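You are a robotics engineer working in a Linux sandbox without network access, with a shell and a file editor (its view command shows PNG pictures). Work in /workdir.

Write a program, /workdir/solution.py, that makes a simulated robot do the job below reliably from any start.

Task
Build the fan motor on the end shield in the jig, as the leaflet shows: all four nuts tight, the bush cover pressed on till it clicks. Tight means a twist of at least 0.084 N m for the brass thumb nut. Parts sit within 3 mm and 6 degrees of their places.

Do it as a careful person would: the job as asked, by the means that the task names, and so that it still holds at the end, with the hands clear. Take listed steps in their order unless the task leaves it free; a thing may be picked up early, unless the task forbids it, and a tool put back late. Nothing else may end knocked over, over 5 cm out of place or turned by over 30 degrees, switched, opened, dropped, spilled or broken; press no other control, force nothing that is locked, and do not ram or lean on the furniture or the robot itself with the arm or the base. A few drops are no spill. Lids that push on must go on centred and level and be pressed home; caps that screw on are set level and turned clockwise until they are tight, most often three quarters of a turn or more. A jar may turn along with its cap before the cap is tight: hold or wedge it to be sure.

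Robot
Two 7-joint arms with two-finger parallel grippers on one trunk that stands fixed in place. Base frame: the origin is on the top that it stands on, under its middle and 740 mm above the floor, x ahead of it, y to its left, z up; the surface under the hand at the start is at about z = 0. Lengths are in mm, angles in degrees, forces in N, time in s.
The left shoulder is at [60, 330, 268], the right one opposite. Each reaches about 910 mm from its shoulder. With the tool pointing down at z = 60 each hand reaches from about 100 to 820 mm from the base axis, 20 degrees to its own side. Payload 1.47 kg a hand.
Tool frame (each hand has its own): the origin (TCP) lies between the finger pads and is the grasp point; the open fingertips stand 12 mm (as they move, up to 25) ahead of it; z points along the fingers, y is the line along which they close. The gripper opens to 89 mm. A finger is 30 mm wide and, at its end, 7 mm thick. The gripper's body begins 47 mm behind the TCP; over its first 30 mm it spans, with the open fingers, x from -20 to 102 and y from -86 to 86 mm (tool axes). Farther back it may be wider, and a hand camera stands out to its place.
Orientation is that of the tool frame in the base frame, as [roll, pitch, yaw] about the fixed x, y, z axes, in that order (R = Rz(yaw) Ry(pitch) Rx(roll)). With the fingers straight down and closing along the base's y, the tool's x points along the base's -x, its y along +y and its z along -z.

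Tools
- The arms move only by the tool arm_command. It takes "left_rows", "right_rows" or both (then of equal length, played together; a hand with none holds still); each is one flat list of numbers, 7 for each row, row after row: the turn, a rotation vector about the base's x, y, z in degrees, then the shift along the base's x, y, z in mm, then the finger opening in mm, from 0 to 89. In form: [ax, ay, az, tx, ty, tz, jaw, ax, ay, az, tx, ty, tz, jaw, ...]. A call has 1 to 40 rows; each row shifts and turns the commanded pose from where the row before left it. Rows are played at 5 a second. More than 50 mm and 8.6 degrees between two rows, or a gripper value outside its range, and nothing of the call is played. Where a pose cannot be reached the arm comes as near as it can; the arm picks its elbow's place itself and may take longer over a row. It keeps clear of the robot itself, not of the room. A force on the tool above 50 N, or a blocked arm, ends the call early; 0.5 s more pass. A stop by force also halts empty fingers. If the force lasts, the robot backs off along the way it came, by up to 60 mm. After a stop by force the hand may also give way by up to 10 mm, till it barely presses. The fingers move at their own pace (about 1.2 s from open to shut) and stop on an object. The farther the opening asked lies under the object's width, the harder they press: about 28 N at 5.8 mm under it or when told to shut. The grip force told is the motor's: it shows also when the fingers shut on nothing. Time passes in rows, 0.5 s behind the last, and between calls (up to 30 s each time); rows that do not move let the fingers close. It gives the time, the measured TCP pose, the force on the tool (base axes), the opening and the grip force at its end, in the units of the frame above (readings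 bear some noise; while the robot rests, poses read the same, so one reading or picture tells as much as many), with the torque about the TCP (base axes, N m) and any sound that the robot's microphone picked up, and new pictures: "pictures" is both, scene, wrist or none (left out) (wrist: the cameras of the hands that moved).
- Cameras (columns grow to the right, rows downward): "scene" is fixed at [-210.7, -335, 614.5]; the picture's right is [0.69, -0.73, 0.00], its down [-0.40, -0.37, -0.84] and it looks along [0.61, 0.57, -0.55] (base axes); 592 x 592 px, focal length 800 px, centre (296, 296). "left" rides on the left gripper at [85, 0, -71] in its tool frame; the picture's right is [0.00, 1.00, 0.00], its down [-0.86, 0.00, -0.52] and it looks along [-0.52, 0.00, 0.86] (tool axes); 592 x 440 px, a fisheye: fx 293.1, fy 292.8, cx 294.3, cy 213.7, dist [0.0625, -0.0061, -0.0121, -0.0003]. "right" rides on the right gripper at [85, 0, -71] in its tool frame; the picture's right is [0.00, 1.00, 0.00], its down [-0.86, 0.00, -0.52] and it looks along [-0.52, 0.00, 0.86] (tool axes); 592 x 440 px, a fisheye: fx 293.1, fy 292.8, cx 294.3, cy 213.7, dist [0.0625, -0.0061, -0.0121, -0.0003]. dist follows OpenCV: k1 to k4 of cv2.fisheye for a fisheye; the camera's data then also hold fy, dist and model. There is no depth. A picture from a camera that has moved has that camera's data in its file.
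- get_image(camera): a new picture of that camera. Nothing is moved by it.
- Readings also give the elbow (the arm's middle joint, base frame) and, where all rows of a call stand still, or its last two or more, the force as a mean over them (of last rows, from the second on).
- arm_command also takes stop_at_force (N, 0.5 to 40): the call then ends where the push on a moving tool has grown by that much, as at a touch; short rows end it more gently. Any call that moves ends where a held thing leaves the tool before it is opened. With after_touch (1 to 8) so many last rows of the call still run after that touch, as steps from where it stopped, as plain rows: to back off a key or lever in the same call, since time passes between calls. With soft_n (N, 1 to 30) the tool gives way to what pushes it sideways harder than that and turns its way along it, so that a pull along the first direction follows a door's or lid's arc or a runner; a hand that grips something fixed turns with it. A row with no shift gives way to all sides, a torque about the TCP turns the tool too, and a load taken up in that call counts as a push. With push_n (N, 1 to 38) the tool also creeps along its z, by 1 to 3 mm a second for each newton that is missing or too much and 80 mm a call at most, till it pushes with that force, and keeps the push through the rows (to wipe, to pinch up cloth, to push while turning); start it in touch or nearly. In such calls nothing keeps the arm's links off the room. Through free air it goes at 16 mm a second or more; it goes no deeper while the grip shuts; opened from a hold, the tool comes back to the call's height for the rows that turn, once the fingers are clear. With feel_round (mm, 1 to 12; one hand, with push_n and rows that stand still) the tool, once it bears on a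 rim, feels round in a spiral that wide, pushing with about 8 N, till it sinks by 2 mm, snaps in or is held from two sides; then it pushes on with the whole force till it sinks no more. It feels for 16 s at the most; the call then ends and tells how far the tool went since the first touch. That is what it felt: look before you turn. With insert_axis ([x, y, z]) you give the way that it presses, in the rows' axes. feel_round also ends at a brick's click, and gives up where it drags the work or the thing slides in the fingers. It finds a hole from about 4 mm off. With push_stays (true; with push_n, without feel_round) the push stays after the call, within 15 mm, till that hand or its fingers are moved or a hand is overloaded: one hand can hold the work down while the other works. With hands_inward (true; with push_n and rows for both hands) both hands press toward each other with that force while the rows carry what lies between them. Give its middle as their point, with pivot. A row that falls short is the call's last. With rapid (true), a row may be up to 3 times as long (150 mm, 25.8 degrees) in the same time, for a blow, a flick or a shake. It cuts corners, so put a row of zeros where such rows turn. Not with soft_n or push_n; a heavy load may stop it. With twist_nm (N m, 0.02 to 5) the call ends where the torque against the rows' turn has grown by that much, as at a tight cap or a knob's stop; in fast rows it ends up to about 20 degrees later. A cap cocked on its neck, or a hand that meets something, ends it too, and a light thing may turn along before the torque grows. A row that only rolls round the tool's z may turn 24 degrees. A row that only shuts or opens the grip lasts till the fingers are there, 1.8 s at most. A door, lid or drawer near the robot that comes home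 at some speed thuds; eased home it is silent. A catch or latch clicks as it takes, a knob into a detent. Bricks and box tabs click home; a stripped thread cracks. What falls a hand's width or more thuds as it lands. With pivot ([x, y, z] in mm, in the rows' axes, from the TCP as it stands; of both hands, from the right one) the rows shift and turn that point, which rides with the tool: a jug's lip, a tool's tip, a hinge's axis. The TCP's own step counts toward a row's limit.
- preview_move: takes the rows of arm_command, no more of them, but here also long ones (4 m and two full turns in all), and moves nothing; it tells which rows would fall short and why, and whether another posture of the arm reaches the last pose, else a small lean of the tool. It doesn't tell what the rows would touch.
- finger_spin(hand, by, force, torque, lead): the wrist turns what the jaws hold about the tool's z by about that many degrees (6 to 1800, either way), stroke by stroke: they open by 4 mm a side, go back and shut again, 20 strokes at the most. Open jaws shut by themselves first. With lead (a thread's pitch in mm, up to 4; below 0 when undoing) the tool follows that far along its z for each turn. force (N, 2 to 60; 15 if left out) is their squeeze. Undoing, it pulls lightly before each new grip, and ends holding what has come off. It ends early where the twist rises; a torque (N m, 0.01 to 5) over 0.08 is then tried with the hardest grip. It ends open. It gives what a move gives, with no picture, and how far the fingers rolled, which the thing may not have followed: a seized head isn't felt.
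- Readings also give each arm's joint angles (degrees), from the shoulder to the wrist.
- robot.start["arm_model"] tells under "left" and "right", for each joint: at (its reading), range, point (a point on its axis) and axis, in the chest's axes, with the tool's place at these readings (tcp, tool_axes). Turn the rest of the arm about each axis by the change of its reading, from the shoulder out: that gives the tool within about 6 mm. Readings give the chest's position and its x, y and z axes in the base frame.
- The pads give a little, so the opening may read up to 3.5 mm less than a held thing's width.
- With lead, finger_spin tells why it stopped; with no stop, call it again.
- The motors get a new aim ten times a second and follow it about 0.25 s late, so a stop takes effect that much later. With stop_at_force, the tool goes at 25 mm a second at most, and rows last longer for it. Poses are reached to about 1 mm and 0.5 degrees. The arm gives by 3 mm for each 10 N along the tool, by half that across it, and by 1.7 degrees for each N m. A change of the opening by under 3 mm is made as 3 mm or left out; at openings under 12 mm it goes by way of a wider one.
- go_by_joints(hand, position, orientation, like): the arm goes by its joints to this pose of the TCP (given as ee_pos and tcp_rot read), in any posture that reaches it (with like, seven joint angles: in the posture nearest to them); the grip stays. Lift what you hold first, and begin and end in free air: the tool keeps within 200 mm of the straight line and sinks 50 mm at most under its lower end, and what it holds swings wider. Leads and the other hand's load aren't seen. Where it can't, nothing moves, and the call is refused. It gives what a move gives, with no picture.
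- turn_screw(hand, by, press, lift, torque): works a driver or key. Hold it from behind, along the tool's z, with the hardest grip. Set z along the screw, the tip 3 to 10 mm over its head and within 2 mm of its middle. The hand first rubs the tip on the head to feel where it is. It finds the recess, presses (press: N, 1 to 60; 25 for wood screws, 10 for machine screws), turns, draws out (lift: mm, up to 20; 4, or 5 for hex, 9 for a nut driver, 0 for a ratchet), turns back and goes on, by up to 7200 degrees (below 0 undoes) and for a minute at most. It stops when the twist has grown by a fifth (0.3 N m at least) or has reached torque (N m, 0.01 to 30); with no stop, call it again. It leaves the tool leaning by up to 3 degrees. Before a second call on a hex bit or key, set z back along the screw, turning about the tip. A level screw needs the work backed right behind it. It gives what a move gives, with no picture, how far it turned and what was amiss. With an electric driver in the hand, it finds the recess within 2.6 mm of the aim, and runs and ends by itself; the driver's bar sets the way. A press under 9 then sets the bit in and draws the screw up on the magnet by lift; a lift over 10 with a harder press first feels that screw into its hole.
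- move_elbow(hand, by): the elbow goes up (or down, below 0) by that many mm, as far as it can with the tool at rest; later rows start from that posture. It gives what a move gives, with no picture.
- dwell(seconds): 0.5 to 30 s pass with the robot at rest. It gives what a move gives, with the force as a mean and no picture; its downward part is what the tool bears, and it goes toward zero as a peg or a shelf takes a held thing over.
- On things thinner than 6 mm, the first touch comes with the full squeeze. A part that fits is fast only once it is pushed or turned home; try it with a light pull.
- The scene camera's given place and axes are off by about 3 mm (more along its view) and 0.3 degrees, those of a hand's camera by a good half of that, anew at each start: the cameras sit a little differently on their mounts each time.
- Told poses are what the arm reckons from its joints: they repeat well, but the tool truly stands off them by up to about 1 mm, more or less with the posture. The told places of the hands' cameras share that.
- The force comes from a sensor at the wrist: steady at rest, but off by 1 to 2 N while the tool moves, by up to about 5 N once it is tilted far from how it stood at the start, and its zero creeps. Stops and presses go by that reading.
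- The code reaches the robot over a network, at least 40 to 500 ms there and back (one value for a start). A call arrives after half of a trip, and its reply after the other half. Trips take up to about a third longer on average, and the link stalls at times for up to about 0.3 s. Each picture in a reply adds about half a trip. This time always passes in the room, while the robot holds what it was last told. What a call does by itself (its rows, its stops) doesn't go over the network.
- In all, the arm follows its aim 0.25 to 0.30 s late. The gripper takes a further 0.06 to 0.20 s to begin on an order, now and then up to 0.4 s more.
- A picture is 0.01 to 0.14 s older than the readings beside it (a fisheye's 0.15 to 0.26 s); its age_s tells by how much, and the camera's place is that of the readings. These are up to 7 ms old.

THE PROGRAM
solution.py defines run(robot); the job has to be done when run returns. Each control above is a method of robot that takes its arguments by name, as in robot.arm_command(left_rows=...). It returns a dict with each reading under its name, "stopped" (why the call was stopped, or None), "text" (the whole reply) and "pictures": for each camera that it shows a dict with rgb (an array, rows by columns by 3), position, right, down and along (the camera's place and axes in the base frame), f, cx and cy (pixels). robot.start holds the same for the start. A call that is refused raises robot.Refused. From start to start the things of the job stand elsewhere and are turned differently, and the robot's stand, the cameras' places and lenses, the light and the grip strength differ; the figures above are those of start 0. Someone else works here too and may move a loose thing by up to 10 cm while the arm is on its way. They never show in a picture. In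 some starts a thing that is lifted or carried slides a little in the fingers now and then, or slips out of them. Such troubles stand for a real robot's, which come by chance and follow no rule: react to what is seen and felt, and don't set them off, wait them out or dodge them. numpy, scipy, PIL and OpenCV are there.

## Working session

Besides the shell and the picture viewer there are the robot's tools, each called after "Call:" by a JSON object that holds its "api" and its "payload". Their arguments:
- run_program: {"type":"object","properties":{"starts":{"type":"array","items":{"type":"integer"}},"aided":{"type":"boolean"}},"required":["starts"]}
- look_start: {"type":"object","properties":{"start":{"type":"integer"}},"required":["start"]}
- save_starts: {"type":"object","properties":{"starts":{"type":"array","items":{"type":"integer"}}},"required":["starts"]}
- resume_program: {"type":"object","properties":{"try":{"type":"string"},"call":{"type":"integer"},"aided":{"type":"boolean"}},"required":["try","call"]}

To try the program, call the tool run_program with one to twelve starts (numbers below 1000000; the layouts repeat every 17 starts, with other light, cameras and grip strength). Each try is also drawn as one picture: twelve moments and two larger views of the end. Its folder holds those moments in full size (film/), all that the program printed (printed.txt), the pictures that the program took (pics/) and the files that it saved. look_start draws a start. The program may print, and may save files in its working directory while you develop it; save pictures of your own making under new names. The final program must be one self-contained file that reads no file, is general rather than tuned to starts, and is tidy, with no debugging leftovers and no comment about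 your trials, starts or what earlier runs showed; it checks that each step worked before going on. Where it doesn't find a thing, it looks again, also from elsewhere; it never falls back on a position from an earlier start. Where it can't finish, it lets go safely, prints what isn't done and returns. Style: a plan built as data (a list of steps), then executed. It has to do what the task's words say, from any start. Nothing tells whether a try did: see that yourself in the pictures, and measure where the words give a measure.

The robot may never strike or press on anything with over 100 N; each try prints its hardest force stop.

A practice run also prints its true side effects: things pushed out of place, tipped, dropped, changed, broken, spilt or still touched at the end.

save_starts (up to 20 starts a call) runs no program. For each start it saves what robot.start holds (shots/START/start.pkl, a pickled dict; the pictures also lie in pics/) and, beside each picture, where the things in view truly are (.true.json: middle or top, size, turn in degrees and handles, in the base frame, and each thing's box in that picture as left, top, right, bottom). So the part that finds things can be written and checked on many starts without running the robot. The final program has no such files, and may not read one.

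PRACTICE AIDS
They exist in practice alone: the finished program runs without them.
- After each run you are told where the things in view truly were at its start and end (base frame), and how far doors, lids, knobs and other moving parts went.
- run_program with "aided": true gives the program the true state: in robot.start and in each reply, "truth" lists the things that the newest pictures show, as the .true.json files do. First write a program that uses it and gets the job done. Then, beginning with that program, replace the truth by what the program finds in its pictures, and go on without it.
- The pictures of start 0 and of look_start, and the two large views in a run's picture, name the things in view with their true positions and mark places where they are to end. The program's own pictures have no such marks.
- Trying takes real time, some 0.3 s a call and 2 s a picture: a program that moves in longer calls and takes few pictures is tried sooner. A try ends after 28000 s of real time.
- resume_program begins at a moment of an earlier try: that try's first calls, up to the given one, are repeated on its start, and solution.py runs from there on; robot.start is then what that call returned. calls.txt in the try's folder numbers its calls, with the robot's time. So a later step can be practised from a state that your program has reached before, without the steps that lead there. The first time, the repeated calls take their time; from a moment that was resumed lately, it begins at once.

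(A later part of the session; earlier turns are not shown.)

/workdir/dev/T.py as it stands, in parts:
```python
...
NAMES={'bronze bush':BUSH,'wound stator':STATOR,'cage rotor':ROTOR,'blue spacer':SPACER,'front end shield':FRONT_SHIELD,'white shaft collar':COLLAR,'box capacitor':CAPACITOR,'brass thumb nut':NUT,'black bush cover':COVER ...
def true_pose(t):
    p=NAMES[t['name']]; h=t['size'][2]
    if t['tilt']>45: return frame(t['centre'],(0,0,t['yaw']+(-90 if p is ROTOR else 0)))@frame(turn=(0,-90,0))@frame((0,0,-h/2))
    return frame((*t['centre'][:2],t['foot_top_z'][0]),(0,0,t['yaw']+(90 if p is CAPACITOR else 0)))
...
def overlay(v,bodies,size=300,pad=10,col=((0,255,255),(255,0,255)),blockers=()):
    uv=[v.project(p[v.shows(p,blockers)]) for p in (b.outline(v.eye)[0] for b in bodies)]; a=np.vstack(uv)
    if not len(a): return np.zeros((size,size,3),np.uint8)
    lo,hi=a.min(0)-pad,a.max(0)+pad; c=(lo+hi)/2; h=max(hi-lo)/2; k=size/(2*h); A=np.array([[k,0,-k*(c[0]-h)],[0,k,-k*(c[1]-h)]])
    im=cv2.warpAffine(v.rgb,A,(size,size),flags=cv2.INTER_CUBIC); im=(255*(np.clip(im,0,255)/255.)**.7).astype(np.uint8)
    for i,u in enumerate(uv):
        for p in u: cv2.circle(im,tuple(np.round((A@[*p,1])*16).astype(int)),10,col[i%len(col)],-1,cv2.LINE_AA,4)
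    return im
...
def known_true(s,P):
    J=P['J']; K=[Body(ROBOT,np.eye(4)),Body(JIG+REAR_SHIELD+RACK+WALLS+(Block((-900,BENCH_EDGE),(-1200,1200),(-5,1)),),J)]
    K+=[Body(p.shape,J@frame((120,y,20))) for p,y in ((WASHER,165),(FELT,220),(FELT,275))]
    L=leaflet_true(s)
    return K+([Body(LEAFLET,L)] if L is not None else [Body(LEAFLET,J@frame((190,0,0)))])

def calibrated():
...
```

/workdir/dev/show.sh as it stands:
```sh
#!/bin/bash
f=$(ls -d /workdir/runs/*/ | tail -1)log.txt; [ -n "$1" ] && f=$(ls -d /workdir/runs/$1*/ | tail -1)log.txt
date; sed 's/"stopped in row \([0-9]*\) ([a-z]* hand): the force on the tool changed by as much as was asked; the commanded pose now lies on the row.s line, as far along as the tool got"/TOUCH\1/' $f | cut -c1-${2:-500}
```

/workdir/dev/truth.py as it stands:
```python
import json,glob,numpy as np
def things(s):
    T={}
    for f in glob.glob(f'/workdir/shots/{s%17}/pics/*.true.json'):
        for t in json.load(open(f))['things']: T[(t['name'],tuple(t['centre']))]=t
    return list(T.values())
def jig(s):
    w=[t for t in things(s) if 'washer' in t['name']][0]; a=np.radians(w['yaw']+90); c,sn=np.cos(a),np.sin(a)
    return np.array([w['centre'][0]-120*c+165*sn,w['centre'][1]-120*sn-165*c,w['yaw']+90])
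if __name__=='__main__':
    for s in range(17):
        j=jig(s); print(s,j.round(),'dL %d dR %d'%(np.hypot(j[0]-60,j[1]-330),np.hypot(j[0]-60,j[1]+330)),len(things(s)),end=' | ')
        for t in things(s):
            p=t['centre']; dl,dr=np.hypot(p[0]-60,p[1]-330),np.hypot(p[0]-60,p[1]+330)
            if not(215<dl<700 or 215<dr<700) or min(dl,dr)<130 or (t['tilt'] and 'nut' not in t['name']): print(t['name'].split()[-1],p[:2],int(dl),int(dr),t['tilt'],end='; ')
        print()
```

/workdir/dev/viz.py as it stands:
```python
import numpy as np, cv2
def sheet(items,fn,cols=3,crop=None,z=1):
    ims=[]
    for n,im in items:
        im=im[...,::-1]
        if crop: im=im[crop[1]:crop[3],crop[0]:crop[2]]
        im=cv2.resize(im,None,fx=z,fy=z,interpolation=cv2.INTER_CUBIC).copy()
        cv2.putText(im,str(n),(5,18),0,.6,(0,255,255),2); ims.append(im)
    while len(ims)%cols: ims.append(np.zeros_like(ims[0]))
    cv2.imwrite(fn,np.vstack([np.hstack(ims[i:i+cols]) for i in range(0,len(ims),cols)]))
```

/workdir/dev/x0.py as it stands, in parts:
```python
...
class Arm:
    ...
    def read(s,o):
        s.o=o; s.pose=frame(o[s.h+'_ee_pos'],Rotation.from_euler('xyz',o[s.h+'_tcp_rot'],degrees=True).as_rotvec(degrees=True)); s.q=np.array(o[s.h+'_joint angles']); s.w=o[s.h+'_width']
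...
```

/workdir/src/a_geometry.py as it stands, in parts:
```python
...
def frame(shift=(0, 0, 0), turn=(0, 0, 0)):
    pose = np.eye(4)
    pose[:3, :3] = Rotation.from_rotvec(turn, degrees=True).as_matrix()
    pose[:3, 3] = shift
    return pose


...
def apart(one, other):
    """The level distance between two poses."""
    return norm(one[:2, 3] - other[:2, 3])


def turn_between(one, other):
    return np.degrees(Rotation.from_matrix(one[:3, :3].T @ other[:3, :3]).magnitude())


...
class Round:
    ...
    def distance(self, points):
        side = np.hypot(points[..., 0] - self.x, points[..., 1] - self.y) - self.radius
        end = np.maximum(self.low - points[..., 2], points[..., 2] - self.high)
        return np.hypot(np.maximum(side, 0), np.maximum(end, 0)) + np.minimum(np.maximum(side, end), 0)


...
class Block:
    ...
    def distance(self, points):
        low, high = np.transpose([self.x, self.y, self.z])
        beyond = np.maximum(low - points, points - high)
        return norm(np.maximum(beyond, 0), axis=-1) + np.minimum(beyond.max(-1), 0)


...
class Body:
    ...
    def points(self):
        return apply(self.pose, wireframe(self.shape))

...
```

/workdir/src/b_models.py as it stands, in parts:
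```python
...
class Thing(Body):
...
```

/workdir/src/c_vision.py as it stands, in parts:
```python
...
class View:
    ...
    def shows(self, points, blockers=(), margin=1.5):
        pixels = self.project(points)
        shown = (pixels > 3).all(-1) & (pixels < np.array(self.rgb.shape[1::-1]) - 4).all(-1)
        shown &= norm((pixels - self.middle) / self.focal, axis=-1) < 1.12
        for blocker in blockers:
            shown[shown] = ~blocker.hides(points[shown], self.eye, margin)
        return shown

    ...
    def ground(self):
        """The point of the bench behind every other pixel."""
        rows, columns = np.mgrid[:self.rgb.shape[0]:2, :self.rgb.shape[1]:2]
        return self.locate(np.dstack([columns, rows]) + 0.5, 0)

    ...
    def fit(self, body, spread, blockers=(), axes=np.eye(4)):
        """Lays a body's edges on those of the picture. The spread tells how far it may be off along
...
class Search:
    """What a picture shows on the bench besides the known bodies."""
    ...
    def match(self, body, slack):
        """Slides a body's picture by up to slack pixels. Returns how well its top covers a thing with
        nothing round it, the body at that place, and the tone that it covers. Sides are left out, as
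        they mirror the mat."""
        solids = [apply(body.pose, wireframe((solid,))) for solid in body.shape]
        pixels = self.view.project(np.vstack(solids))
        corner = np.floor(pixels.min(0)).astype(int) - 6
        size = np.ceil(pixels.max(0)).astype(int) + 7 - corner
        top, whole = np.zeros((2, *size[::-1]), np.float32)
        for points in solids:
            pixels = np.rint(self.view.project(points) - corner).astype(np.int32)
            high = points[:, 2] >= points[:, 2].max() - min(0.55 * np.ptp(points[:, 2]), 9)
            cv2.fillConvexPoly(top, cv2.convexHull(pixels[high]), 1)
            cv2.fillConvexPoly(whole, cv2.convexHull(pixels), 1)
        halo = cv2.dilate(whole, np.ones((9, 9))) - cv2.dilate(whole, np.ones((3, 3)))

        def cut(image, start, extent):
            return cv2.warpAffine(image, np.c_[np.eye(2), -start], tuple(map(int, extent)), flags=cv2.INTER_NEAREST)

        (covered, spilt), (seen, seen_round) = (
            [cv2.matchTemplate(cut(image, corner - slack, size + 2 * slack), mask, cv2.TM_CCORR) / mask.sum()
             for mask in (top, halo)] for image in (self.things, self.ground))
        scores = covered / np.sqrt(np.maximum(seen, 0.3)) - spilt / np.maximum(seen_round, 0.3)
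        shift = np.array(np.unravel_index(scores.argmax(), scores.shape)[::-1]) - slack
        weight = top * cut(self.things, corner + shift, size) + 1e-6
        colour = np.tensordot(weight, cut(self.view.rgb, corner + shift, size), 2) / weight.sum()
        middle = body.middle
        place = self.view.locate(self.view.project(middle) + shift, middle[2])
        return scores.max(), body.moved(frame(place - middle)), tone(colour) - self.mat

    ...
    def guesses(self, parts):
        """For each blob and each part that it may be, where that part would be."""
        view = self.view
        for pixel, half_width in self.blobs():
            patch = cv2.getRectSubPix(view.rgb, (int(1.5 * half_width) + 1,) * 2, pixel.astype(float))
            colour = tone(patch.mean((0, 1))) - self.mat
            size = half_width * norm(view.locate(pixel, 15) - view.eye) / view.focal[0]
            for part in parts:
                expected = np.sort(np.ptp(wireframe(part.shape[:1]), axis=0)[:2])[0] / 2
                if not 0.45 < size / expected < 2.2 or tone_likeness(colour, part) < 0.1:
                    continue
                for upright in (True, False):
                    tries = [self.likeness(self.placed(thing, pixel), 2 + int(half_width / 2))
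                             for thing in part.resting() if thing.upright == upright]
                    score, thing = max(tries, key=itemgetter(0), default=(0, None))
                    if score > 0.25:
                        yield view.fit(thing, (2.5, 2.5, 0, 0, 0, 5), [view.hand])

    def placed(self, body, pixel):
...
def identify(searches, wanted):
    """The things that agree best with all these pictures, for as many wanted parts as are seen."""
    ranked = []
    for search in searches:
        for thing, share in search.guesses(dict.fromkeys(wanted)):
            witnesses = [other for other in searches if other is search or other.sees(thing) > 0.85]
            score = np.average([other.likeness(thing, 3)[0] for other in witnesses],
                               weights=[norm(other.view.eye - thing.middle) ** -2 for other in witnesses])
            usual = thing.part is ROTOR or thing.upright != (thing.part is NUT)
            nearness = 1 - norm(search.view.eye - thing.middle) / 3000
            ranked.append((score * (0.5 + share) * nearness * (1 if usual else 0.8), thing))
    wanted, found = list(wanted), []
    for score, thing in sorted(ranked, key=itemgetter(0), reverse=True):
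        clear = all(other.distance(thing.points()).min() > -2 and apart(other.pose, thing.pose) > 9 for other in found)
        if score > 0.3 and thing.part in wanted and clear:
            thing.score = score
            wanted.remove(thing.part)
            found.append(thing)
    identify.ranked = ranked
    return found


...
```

```bash
cd /workdir && python - <<'E'
p='/workdir/src/c_vision.py'; s=open(p).read()
s=s.replace("clear = all(other.distance(thing.points()).min() > -2 and apart(other.pose, thing.pose) > 9 for other in found)","clear = all(min(other.distance(thing.middle), thing.distance(other.middle)) > 3 for other in found)")
open(p,'w').write(s)
E
cat >> dev/T.py <<'E'
W=[CAPACITOR,BUSH,BUSH,STATOR,ROTOR,SPACER,FRONT_SHIELD,NUT,NUT,NUT,NUT,COVER,COLLAR]
LEAF={0:(225,-8,-3),1:(223,52,-2),2:(220,-20,0),3:(223,-4,-1),4:(177,-36,-6),5:(217,-32,4),6:(205,94,0),7:(216,59,-4),8:(235,12,0),9:(202,-4,-2),10:(226,-8,3),11:(225,-28,2),12:(235,-88,1),13:(210,-76,-2),14:(207,8,1),15:(222,56,4),16:(219,20,-2)}
def leaflet_true(s):
    j=TR.jig(s); l=LEAF[s%17]; return frame((*j[:2],0),(0,0,j[2]))@frame((*l[:2],0),(0,0,l[2]))
def tthings(ts): return [Thing(NAMES[t['name']].shape,true_pose(t),NAMES[t['name']]) for t in ts if t['name'] in NAMES]
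E
cat > dev/t8.py <<'E'
exec(open('/workdir/dev/T.py').read())
its=[]
for s,P,V in calibrated():
    if s not in (26,38,19,27): continue
    K=known_true(s,P); T=tthings(TR.things(s)); r=[t for t in T if t.part is ROTOR][0]; k=0
    for n,v in V.items():
        if v.shows(r.points(),[v.hand]).mean()<.95 or norm(v.eye-r.middle)>470 or k>=(6 if s==26 else 2): continue
        S=Search(v,K+[t for t in T if t is not r]); k+=1
        F=identify([S],[ROTOR]); f,q=v.fit(r,(2,2,0,0,0,3),[v.hand])
        print(s,n,round(norm(v.eye-r.middle)),'true',round(S.match(r,3)[0],2),S.match(r,3)[2],round(q,2),[(round(float(q),2),int(f.upright),round(norm(f.middle-r.middle))) for q,f in sorted(identify.ranked,key=lambda x:-x[0])[:4]])
        keep=v.rgb.copy(); v.rgb=v.rgb*(.5+.5*S.ground[...,None]); v.rgb[...,0]+=60*S.things; its.append((f'{s}{n}',overlay(v,[f]+F,400,15))); v.rgb=keep
sheet(its,'/workdir/dev/a.png',cols=4)
E
python dev/t8.py
```

```text
19 l-15 387 true 0.86 [0.18 0.16 0.14] 0.54 [(0.78, 0, 1), (0.49, 1, 40)]
26 l-15 378 true 0.24 [0.35 0.16 0.14] 0.32 [(0.66, 1, 39), (0.61, 0, 1)]
26 c2 203 true 0.07 [0.27 0.17 0.12] 0.25 [(0.46, 1, 37), (0.45, 0, 42), (0.45, 0, 39), (0.44, 1, 37)]
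26 c3 173 true -0.1 [0.18 0.16 0.13] 0.3 [(0.55, 0, 49), (0.43, 1, 38)]
26 c4 172 true -0.01 [0.17 0.16 0.12] 0.26 [(0.65, 0, 48), (0.45, 1, 37), (0.38, 1, 36), (0.29, 0, 34)]
26 c7 226 true -0.05 [0.01 0.18 0.11] 0.24 [(0.7, 0, 48), (0.68, 0, 48), (0.47, 1, 35), (0.44, 0, 396)]
26 c9 327 true 0.19 [0.05 0.17 0.11] 0.29 [(0.5, 1, 40), (0.48, 0, 43)]
27 l-60 411 true 0.78 [-0.05  0.16  0.11] 0.67 [(0.74, 0, 1), (0.56, 1, 46)]
27 l-15 409 true 0.71 [0.25 0.16 0.13] 0.65 [(0.7, 0, 1), (0.42, 1, 41)]
38 l-15 388 true 0.81 [0.3  0.16 0.11] 0.61 [(0.74, 0, 1), (0.5, 1, 39)]
38 l35 442 true 0.85 [0.17 0.18 0.12] 0.59 [(0.83, 0, 2), (0.67, 1, 45)]
```

View /workdir/dev/a.png

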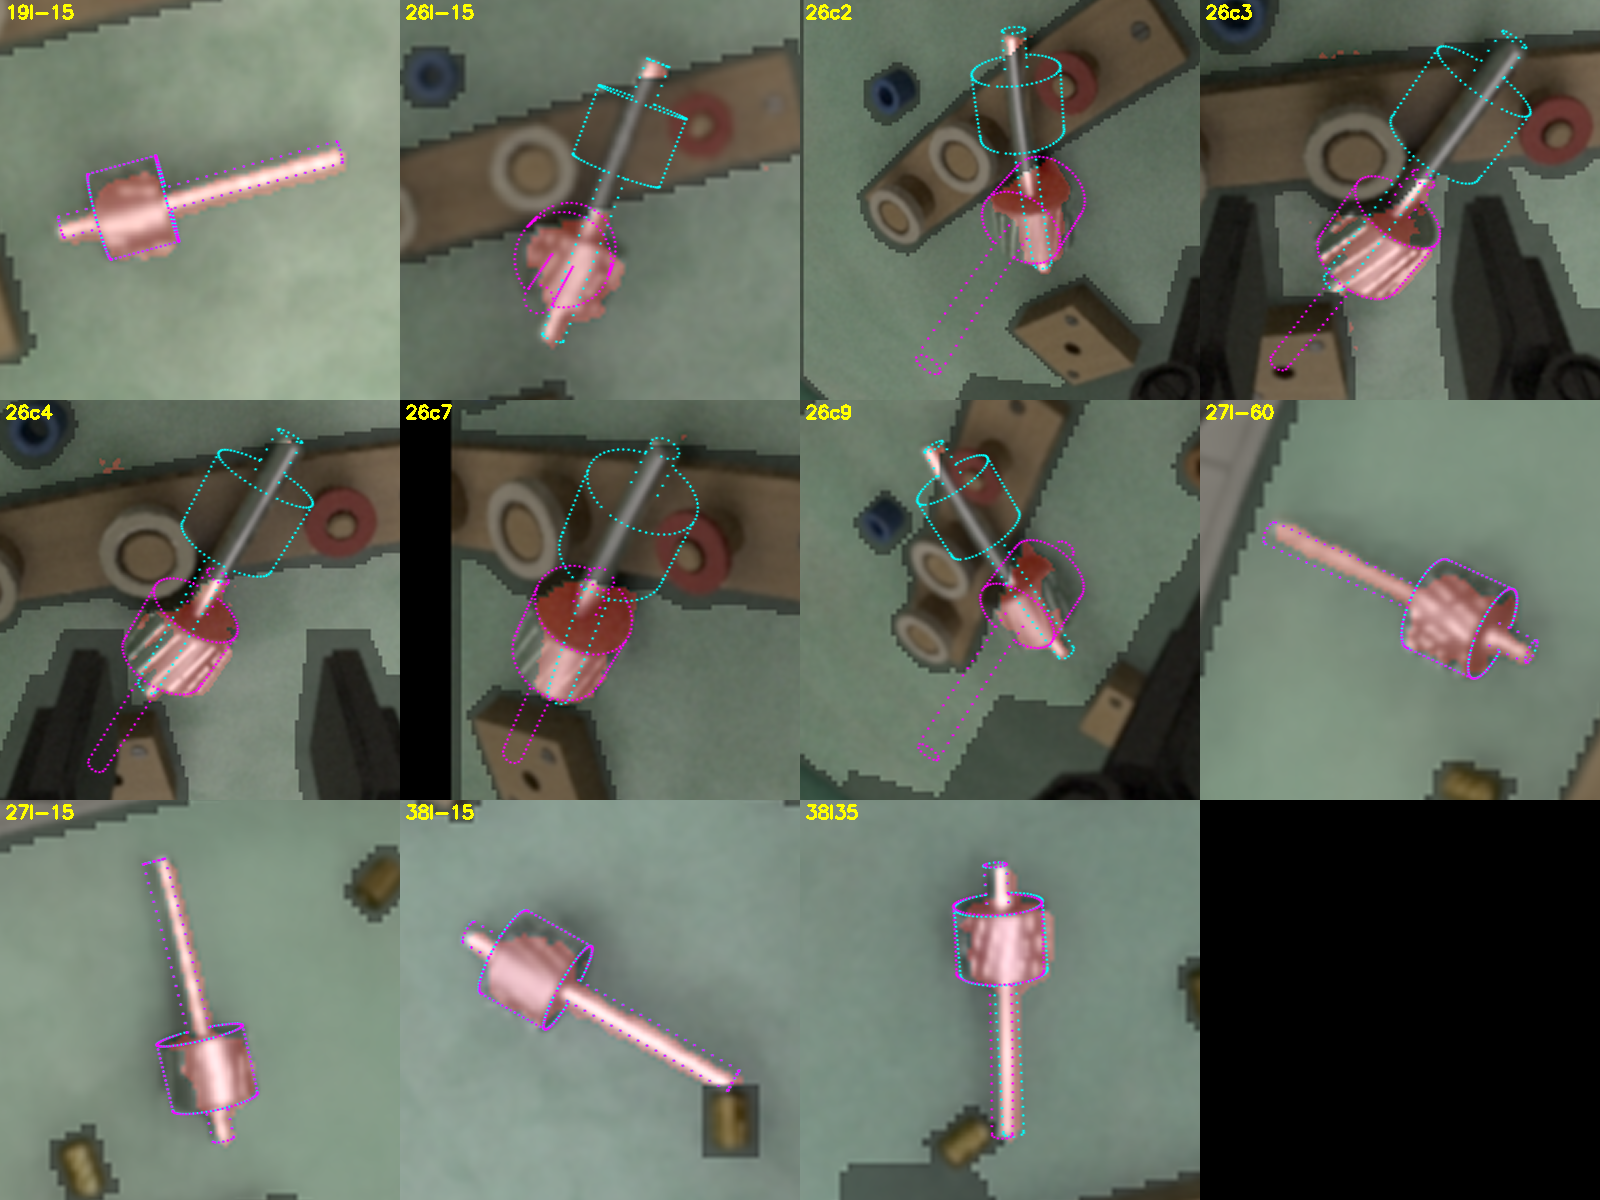

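```bash
cd /workdir && python - <<'E'
p='/workdir/src/c_vision.py'; s=open(p).read()
s=s.replace('''                    score, thing = max(tries, key=itemgetter(0), default=(0, None))
                    if score > 0.25:
                        yield view.fit(thing, (2.5, 2.5, 0, 0, 0, 5), [view.hand])
''','''                    chosen = []
                    for score, thing in sorted(tries, key=itemgetter(0), reverse=True):
                        if score > 0.25 and all(turn_between(thing.pose, other) > 25 for other in chosen):
                            chosen.append(thing.pose)
                            yield view.fit(thing, (2.5, 2.5, 0, 0, 0, 5), [view.hand])
                        if len(chosen) == (5 if part is ROTOR else 1):
                            break
''')
s=s.replace("scores = covered / np.sqrt(np.maximum(seen, 0.3)) -","scores = covered / np.maximum(seen, 0.3) ** 0.7 -")
s=s.replace("score * (0.5 + share) * nearness","score * (0.25 + share) * nearness").replace("if score > 0.3 and thing.part in wanted","if score > 0.25 and thing.part in wanted")
open(p,'w').write(s)
p='/workdir/dev/T.py'; s=open(p).read()
s=s.replace("t['yaw']+(-90 if p is ROTOR else 0)","t['yaw']+((90 if t['centre'][:2]==[404,268] else -90) if p is ROTOR else 0)")
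open(p,'w').write(s)
E
export OMP_NUM_THREADS=1 OPENBLAS_NUM_THREADS=1
python dev/t8.py
(python dev/t7.py 0 > dev/o1.txt 2>&1 &  python dev/t7.py 1 > dev/o2.txt 2>&1; wait); cat dev/o1.txt dev/o2.txt | sort -n | sed 's/leaf.* t [0-9]* //'
```

```text
19 l-15 387 true 0.86 [0.18 0.16 0.14] 0.54 [(0.59, 0, 1), (0.39, 0, 47), (0.34, 1, 40), (0.23, 0, 42)]
26 l-15 378 true 0.75 [0.18 0.15 0.12] 0.53 [(0.49, 0, 1), (0.49, 1, 39), (0.4, 0, 48), (0.31, 0, 25)]
26 c2 203 true 0.65 [0.06 0.17 0.1 ] 0.58 [(0.44, 0, 1), (0.32, 0, 39), (0.32, 0, 41), (0.3, 1, 37)]
26 c3 174 true 0.72 [0.29 0.16 0.14] 0.41 [(0.41, 0, 1), (0.4, 0, 48), (0.28, 1, 38), (0.28, 0, 31)]
26 c4 172 true 0.73 [0.17 0.15 0.13] 0.55 [(0.55, 0, 1), (0.5, 0, 48), (0.31, 1, 37), (0.27, 1, 36)]
26 c7 226 true 0.73 [-0.08  0.17  0.09] 0.61 [(0.56, 0, 47), (0.54, 0, 1), (0.54, 0, 47), (0.41, 0, 3)]
26 c9 327 true 0.69 [0.13 0.17 0.12] 0.63 [(0.42, 0, 47), (0.34, 0, 10), (0.34, 1, 40), (0.34, 0, 42)]
27 l-60 411 true 0.78 [-0.05  0.16  0.11] 0.67 [(0.58, 0, 1), (0.41, 0, 46), (0.4, 1, 46), (0.25, 0, 44)]
27 l-15 409 true 0.71 [0.25 0.16 0.13] 0.65 [(0.54, 0, 1), (0.37, 0, 48), (0.29, 1, 41), (0.23, 0, 48)]
38 l-15 388 true 0.82 [0.3  0.16 0.11] 0.61 [(0.57, 0, 1), (0.38, 1, 39), (0.3, 0, 46), (0.21, 0, 21)]
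38 l35 442 true 0.85 [0.17 0.18 0.12] 0.59 [(0.63, 0, 2), (0.49, 1, 45), (0.36, 0, 47), (0.29, 0, 19)]
17 15 BAD [] low [(0.59, 'rotor'), (0.74, 'spacer')] err 2.0 wrong [(0.53, 'rotor', 1, 'cover'), (0.48, 'bush', 1, 'nut')]
18 14 BAD [] low [(0.69, 'rotor'), (0.75, 'spacer')] err 2.4 wrong [(0.63, 'cover', 0, 'capacitor'), (0.48, 'rotor', 1, 'cover')]
19 16 BAD [] low [(0.58, 'rotor'), (0.67, 'nut')] err 1.7 wrong [(0.58, 'rotor', 1, 'cover'), (0.4, 'cover', 0, 'rotor')]
20 14 BAD [] low [(0.62, 'spacer'), (0.75, 'rotor')] err 4.1 wrong [(0.52, 'cover', 0, 'capacitor'), (0.51, 'cover', 0, 'capacitor')]
21 15 BAD [] low [(0.51, 'rotor'), (0.71, 'capacitor')] err 2.1 wrong [(0.48, 'cover', 0, 'capacitor'), (0.48, 'cover', 0, 'capacitor')]
22 16 BAD [] low [(0.71, 'rotor'), (0.74, 'capacitor')] err 4.3 wrong [(0.49, 'rotor', 1, 'cover'), (0.45, 'bush', 1, 'nut')]
23 13 BAD [] low [(0.6, 'capacitor'), (0.79, 'rotor')] err 5.2 wrong [(0.55, 'rotor', 1, 'cover'), (0.5, 'nut', 0, 'bush')]
24 16 BAD [] low [(0.53, 'bush'), (0.71, 'stator')] err 1.7 wrong [(0.41, 'rotor', 0, 'rotor'), (0.41, 'cover', 0, 'capacitor')]
25 16 BAD [] low [(0.68, 'rotor'), (0.77, 'capacitor')] err 1.6 wrong [(0.49, 'rotor', 1, 'cover'), (0.47, 'cover', 0, 'capacitor')]
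26 18 BAD [] low [(0.54, 'rotor'), (0.77, 'nut')] err 2.9 wrong [(0.51, 'rotor', 1, 'cover'), (0.51, 'rotor', 0, 'rotor')]
27 17 BAD [] low [(0.36, 'nut'), (0.61, 'rotor')] err 1.8 wrong [(0.62, 'cover', 0, 'capacitor'), (0.62, 'cover', 0, 'capacitor')]
28 13 BAD [] low [(0.68, 'nut'), (0.68, 'nut')] err 2.0 wrong [(0.51, 'cover', 0, 'capacitor'), (0.46, 'cover', 0, 'capacitor')]
29 17 BAD [] low [(0.66, 'rotor'), (0.67, 'spacer')] err 3.3 wrong [(0.53, 'rotor', 1, 'cover'), (0.51, 'rotor', 1, 'cover')]
30 13 BAD [] low [(0.54, 'nut'), (0.68, 'bush')] err 2.2 wrong [(0.43, 'cover', 0, 'capacitor'), (0.41, 'cover', 0, 'capacitor')]
31 13 BAD [] low [(0.64, 'rotor'), (0.75, 'stator')] err 2.1 wrong [(0.48, 'rotor', 1, 'cover'), (0.44, 'rotor', 1, 'cover')]
32 18 BAD [('stator', [28.0, 498.0], [('stator', 1, 0.26)], [0.0, 0.4, 0.5, 0.0, 0.0])] low [(0.53, 'rotor'), (0.72, 'spacer')] err 1.7 wrong [(0.44, 'cover', 0, 'capacitor'), (0.43, 'rotor', 1, 'cover')]
33 14 BAD [] low [(0.69, 'spacer'), (0.71, 'nut')] err 3.2 wrong [(0.46, 'cover', 0, 'capacitor'), (0.42, 'bush', 1, 'nut')]
38 14 BAD [] low [(0.5, 'rotor'), (0.67, 'nut')] err 2.0 wrong [(0.51, 'cover', 0, 'capacitor'), (0.48, 'cover', 0, 'capacitor')]
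```

```bash
cd /workdir && dev/show.sh 012 520 | grep -E "finger_spin|twist|push|nut bottom|feel |cover|felt top|T brass" | cut -c1-520 | head -40; grep -h "left the tool" runs/0*/log.txt | head -2 | cut -c1-400; grep -h -m2 "fall short" runs/011*/log.txt | cut -c1-400
```

```text
   T brass thumb nut [460.0, 10.0, 10.0] -159.0 22 [0.0, 21.0]
   T brass thumb nut [456.0, 9.0, 9.0] -159.0 0 [0.0, 17.0]
nut bottom 87.6
   T brass thumb nut [277.0, 241.0, 97.0] -160.0 0 [88.0, 105.0]
finger_spin {'hand': 'left', 'by': 1800, 'lead': 0.7, 'torque': 0.12} 574.0 [277.1 240.8 117.4] [179.4, 0.9, 129.4] F [ 0.6  0.3 -0.3] [-0.05, 0.09, 0.01] w 20.0 ['fingers rolled: 1130.0', 'strokes: 7']
   T brass thumb nut [277.0, 241.0, 94.0] 148.0 0 [86.0, 103.0]
finger_spin {'hand': 'left', 'by': 1800, 'lead': 0.7, 'torque': 0.12} 634.9 [276.7 241.4 115.4] [180.0, 0.8, 129.2] F [ 0.7  0.6 -0.6] [-0.11, 0.1, 0.01] w 20.0 ['fingers rolled: 900.0', 'strokes: 6']
   T brass thumb nut [277.0, 241.0, 93.0] -35.0 0 [84.0, 101.0]
finger_spin {'hand': 'left', 'by': 1800, 'lead': 0.7, 'torque': 0.12} 659.6 [277.1 242.  114.7] [-179.6, -0.3, -123.7] F [ 0.4  0.7 -0.3] [-0.11, 0.06, 0.0] w 20.0 ['fingers rolled: 107.0', 'strokes: 3', 'stopped: the twist at the wrist rose to the torque asked for']
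the twist at the wrist rose to the torque asked for ['stopped', 'text', 'clock', 'chest position', 'chest axes', 'fingers rolled', 'strokes', 'truth', 'pictures'] [42.2, -44.3, -24.2, 170.9, -20.7, 52.3, -86.5]
   T brass thumb nut [277.0, 241.0, 92.0] -168.0 0 [84.0, 101.0]
   T brass thumb nut [277.0, 241.0, 92.0] -168.0 0 [84.0, 101.0]
felt top 95.0
cover bottom 110.1
   T black bush cover [301.0, 263.0, 119.0] -99.0 0 [110.0, 127.0]
   push 10 805.0 [300.5 263.7 118.9] tip 94.5 F [-0.6  1.1  5.2] 34.1 [] ['stopped', 'text', 'clock', 'chest position', 'chest axes', 'truth', 'pictures']
   T black bush cover [300.0, 263.0, 95.0] -99.0 0 [86.0, 103.0]
   push 20 807.9 [301.8 263.3 115.5] tip 91.1 F [-3.9  3.  18.6] 33.5 [] ['stopped', 'text', 'clock', 'chest position', 'chest axes', 'truth', 'pictures']
   T black bush cover [301.0, 263.0, 93.0] -103.0 0 [85.0, 102.0]
   push 30 810.8 [302.6 263.6 110.7] tip 86.3 F [-7.6  5.9 29. ] 33.1 ['heard: snap'] ['stopped', 'text', 'clock', 'chest position', 'chest axes', 'heard', 'truth', 'pictures']
   T black bush cover [300.0, 264.0, 92.0] -105.0 0 [84.0, 101.0]
   push 38 813.6 [303.4 263.4 108.6] tip 84.2 F [-7.5  7.  35.4] 33.1 [] ['stopped', 'text', 'clock', 'chest position', 'chest axes', 'truth', 'pictures']
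   T black bush cover [301.0, 263.0, 92.0] -105.0 0 [84.0, 101.0]
   T black bush cover [300.0, 264.0, 92.0] -105.0 0 [84.0, 101.0]
   T brass thumb nut [277.0, 241.0, 92.0] -168.0 0 [84.0, 101.0]
   T black bush cover [300.0, 264.0, 92.0] -105.0 0 [84.0, 101.0]
l 141.3 [420.7 484.1  45.3] err [ 0.  -0.2 -0.1] 0.2 F [ 0.4  0.2 -0.3] w 28.9 0.8 ['stopped in row 1 (left hand): the held thing left the tool; the commanded pose is now the measured one']
l 496.4 [457.    8.5  77. ] err [-2.2  2.5 -3.9] 0.5 F [ 0.4  0.5 -0.1] w 0.0 22.0 ['hardest press of base, trunk or arm so far: 54 N', 'stops so far: 2', 'stopped in row 1 (left hand): the held thing left the tool; the commanded pose is now the measured one']
pole left hand would fall short: row 3, 4 (row 3: the arm would meet the robot's body; short by 55.0 mm and 0.0 degrees; no clear posture reaches the last pose from here)
bracket left hand would fall short: row 3, 4, 5, 6, 7, 8, 9 (row 3: the arm would meet the robot's body; short by 48.0 mm and 0.0 degrees; no clear posture reaches the last pose from here)
```

```bash
cd /workdir; ls -la src dev; cat src/a_geometry.py
```

```text
dev:
total 19436
drwxr-xr-x 2 agent agent    4096 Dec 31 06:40 .
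drwxr-xr-x 8 agent agent    4096 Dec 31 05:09 ..
-rw-r--r-- 1 agent agent    3990 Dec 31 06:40 T.py
-rw-r--r-- 1 agent agent 1644403 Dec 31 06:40 a.png
-rw-r--r-- 1 agent agent 1183671 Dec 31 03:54 b.png
-rw-r--r-- 1 agent agent    1211 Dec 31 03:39 base.py
-rw-r--r-- 1 agent agent 1897382 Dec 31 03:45 c.png
-rw-r--r-- 1 agent agent    6746 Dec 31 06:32 cal.pkl
-rw-r--r-- 1 agent agent     196 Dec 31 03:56 calL0.pkl
-rw-r--r-- 1 agent agent     576 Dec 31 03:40 e1.py
-rw-r--r-- 1 agent agent    2308 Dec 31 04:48 e10.py
-rw-r--r-- 1 agent agent    2648 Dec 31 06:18 e11.py
-rw-r--r-- 1 agent agent    1585 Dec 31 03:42 e2.py
-rw-r--r-- 1 agent agent    1645 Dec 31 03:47 e3.py
-rw-r--r-- 1 agent agent    2035 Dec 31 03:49 e4.py
-rw-r--r-- 1 agent agent     822 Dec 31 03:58 e5.py
-rw-r--r-- 1 agent agent    1083 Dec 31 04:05 e6.py
-rw-r--r-- 1 agent agent    1490 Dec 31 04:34 e7.py
-rw-r--r-- 1 agent agent    1234 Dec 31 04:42 e8.py
-rw-r--r-- 1 agent agent    2249 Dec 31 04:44 e9.py
-rw-r--r-- 1 agent agent    1813 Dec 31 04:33 kin.py
-rw-r--r-- 1 agent agent 2064620 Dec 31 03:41 leaf0.png
-rw-r--r-- 1 agent agent 1969186 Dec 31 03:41 leaf1.png
-rw-r--r-- 1 agent agent 1959079 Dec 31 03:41 leaf2.png
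-rw-r--r-- 1 agent agent    1916 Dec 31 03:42 lib0.py
-rw-r--r-- 1 agent agent    3608 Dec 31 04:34 lib1.py
-rw-r--r-- 1 agent agent    1469 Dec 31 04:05 lib2.py
-rw-r--r-- 1 agent agent    1953 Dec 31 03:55 m1.py
-rw-r--r-- 1 agent agent    2204 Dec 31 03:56 m2.py
-rw-r--r-- 1 agent agent    2795 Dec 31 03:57 m3.py
-rw-r--r-- 1 agent agent    1138 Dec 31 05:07 m4.py
-rw-r--r-- 1 agent agent    1492 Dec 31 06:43 o1.txt
-rw-r--r-- 1 agent agent    1402 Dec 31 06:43 o2.txt
-rw-r--r-- 1 agent agent 3194517 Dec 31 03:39 sc0.png
-rw-r--r-- 1 agent agent 3199841 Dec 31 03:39 sc1.png
-rw-r--r-- 1 agent agent 2590803 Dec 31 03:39 sc2.png
-rwxr-xr-x 1 agent agent     340 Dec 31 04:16 show.sh
-rw-r--r-- 1 agent agent     771 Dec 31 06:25 t1.py
-rw-r--r-- 1 agent agent    1766 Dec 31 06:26 t2.py
-rw-r--r-- 1 agent agent    1277 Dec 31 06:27 t3.py
-rw-r--r-- 1 agent agent     875 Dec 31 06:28 t4.py
-rw-r--r-- 1 agent agent    2623 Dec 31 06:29 t5.py
-rw-r--r-- 1 agent agent    1580 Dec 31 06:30 t6.py
-rw-r--r-- 1 agent agent    1812 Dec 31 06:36 t7.py
-rw-r--r-- 1 agent agent     897 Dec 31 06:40 t8.py
-rw-r--r-- 1 agent agent    2550 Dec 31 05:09 t_col.py
-rw-r--r-- 1 agent agent     932 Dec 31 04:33 truth.py
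-rw-r--r-- 1 agent agent     306 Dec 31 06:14 v1.py
-rw-r--r-- 1 agent agent    6529 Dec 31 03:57 vis0.py
-rw-r--r-- 1 agent agent     480 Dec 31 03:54 viz.py
-rw-r--r-- 1 agent agent    3025 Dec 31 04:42 x0.py

src:
total 40
drwxr-xr-x 2 agent agent  4096 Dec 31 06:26 .
drwxr-xr-x 8 agent agent  4096 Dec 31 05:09 ..
-rw-r--r-- 1 agent agent  6296 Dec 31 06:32 a_geometry.py
-rw-r--r-- 1 agent agent  5044 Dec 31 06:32 b_models.py
-rw-r--r-- 1 agent agent 15861 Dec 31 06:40 c_vision.py
"""Builds the fan motor on the end shield in the jig, step by step as the leaflet shows.

Lengths are in mm, angles in degrees, forces in N. A pose is a 4 x 4 matrix. The hand cameras
find the jig and the parts by matching their models; touch tells whether a part has gone home.
"""
from dataclasses import dataclass, replace
from functools import cached_property, lru_cache
from itertools import product
from operator import itemgetter

import cv2
import numpy as np
from numpy.linalg import inv, norm
from scipy.spatial.transform import Rotation, Slerp


class Trouble(Exception):
    """Something did not go as planned; the step may be tried again."""


# ---------------------------------------------------------------- poses and solids

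def frame(shift=(0, 0, 0), turn=(0, 0, 0)):
    pose = np.eye(4)
    pose[:3, :3] = Rotation.from_rotvec(turn, degrees=True).as_matrix()
    pose[:3, 3] = shift
    return pose


def raised(pose, height):
    return frame((0, 0, height)) @ pose


def apply(pose, points):
    return np.asarray(points, float) @ pose[:3, :3].T + pose[:3, 3]


def unit(vector):
    return vector / np.maximum(norm(vector, axis=-1, keepdims=True), 1e-9)


def wrap(angle, period=360):
    return (angle + period / 2) % period - period / 2


def bearing(vector):
    return np.degrees(np.arctan2(vector[1], vector[0]))


def heading(angle):
    return np.array([np.cos(np.radians(angle)), np.sin(np.radians(angle)), 0])


def apart(one, other):
    """The level distance between two poses."""
    return norm(one[:2, 3] - other[:2, 3])


def turn_between(one, other):
    return np.degrees(Rotation.from_matrix(one[:3, :3].T @ other[:3, :3]).magnitude())


def line(start, end):
    return np.linspace(start, end, int(np.clip(norm(np.subtract(end, start)) / 1.5, 2, 30)) + 1)


@dataclass(frozen=True)
class Round:
    """A cylinder along z, maybe with a bore. One without height is only a ring to look for."""
    radius: float
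    low: float
    high: float
    x: float = 0
    y: float = 0
    bore: float = 0

    def at(self, angle, radius, height):
        return np.stack(np.broadcast_arrays(self.x + radius * np.cos(angle),
                                            self.y + radius * np.sin(angle), height), -1)

    def edges(self, eye):
        rings = {(radius, height) for radius in (self.radius, self.bore) if radius
                 for height in (self.low, self.high)}
        edges = [self.at(np.linspace(0, 2 * np.pi, int(np.clip(4 * radius, 10, 60))), radius, height)
                 for radius, height in sorted(rings)]
        if self.high > self.low:
            way = eye[:2] - (self.x, self.y)
            spread = np.arccos(self.radius / max(norm(way), self.radius))
            for angle in np.arctan2(way[1], way[0]) + np.array([spread, -spread]):
                edges.append(line(self.at(angle, self.radius, self.low), self.at(angle, self.radius, self.high)))
        return edges

    def crossing(self, start, way, grow):
        """For which t the lines start + t * way enter and leave."""
        offset = start[..., :2] - (self.x, self.y)
        square = (way[..., :2] ** 2).sum(-1)
        middle = -(offset * way[..., :2]).sum(-1) / square
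        half = np.sqrt(np.maximum(middle ** 2 - ((offset ** 2).sum(-1) - (self.radius + grow) ** 2) / square, 0))
        low, high = ((level - start[..., 2]) / way[..., 2] for level in (self.low - grow, self.high + grow))
        half = half * (self.high > self.low)
        return np.maximum(middle - half, np.minimum(low, high)), np.minimum(middle + half, np.maximum(low, high))

    def distance(self, points):
        side = np.hypot(points[..., 0] - self.x, points[..., 1] - self.y) - self.radius
        end = np.maximum(self.low - points[..., 2], points[..., 2] - self.high)
        return np.hypot(np.maximum(side, 0), np.maximum(end, 0)) + np.minimum(np.maximum(side, end), 0)


@dataclass(frozen=True)
class Block:
    """A box, given by its range along each axis."""
    x: tuple
    y: tuple
    z: tuple

    def edges(self, eye):
        corners = list(product(self.x, self.y, self.z))
        return [line(a, b) for a, b in product(corners, corners) if a < b and np.not_equal(a, b).sum() == 1]

    def crossing(self, start, way, grow):
        low, high = np.transpose([self.x, self.y, self.z])
        near, far = (low - grow - start) / way, (high + grow - start) / way
        return np.minimum(near, far).max(-1), np.maximum(near, far).min(-1)

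    def distance(self, points):
        low, high = np.transpose([self.x, self.y, self.z])
        beyond = np.maximum(low - points, points - high)
        return norm(np.maximum(beyond, 0), axis=-1) + np.minimum(beyond.max(-1), 0)


@lru_cache(maxsize=None)
def wireframe(shape):
    return np.vstack([edge[::2] for solid in shape for edge in solid.edges(np.array([1e4, 0, 0]))])


@dataclass(eq=False)
class Body:
    """A tuple of solids at a pose."""
    shape: tuple
    pose: np.ndarray

    def moved(self, by):
        return replace(self, pose=by @ self.pose)

    def points(self):
        return apply(self.pose, wireframe(self.shape))

    @property
    def middle(self):
        points = wireframe(self.shape)
        return apply(self.pose, (points.min(0) + points.max(0)) / 2)

    def outline(self, eye):
        """Points on the edges that face the eye, and the way that the edges run there."""
        edges = [apply(self.pose, edge) for solid in self.shape for edge in solid.edges(apply(inv(self.pose), eye))]
        points = np.vstack([edge[1:-1] for edge in edges])
        tangents = unit(np.vstack([edge[2:] - edge[:-2] for edge in edges]))
        shown = ~self.hides(points, eye)
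        return points[shown], tangents[shown]

    def distance(self, points):
        local = apply(inv(self.pose), points)
        return np.min([solid.distance(local) for solid in self.shape], axis=0)

    def hides(self, points, eye, grow=-0.15):
        back = inv(self.pose)
        start = apply(back, points)
        way = apply(back, eye) - start
        way[abs(way) < 1e-6] = 1e-6
        hidden = np.zeros(start.shape[:-1], bool)
        for solid in self.shape:
            enter, leave = solid.crossing(start, way, grow)
            hidden |= (enter < leave) & (leave > 0) & (enter < 1)
        return hidden
```

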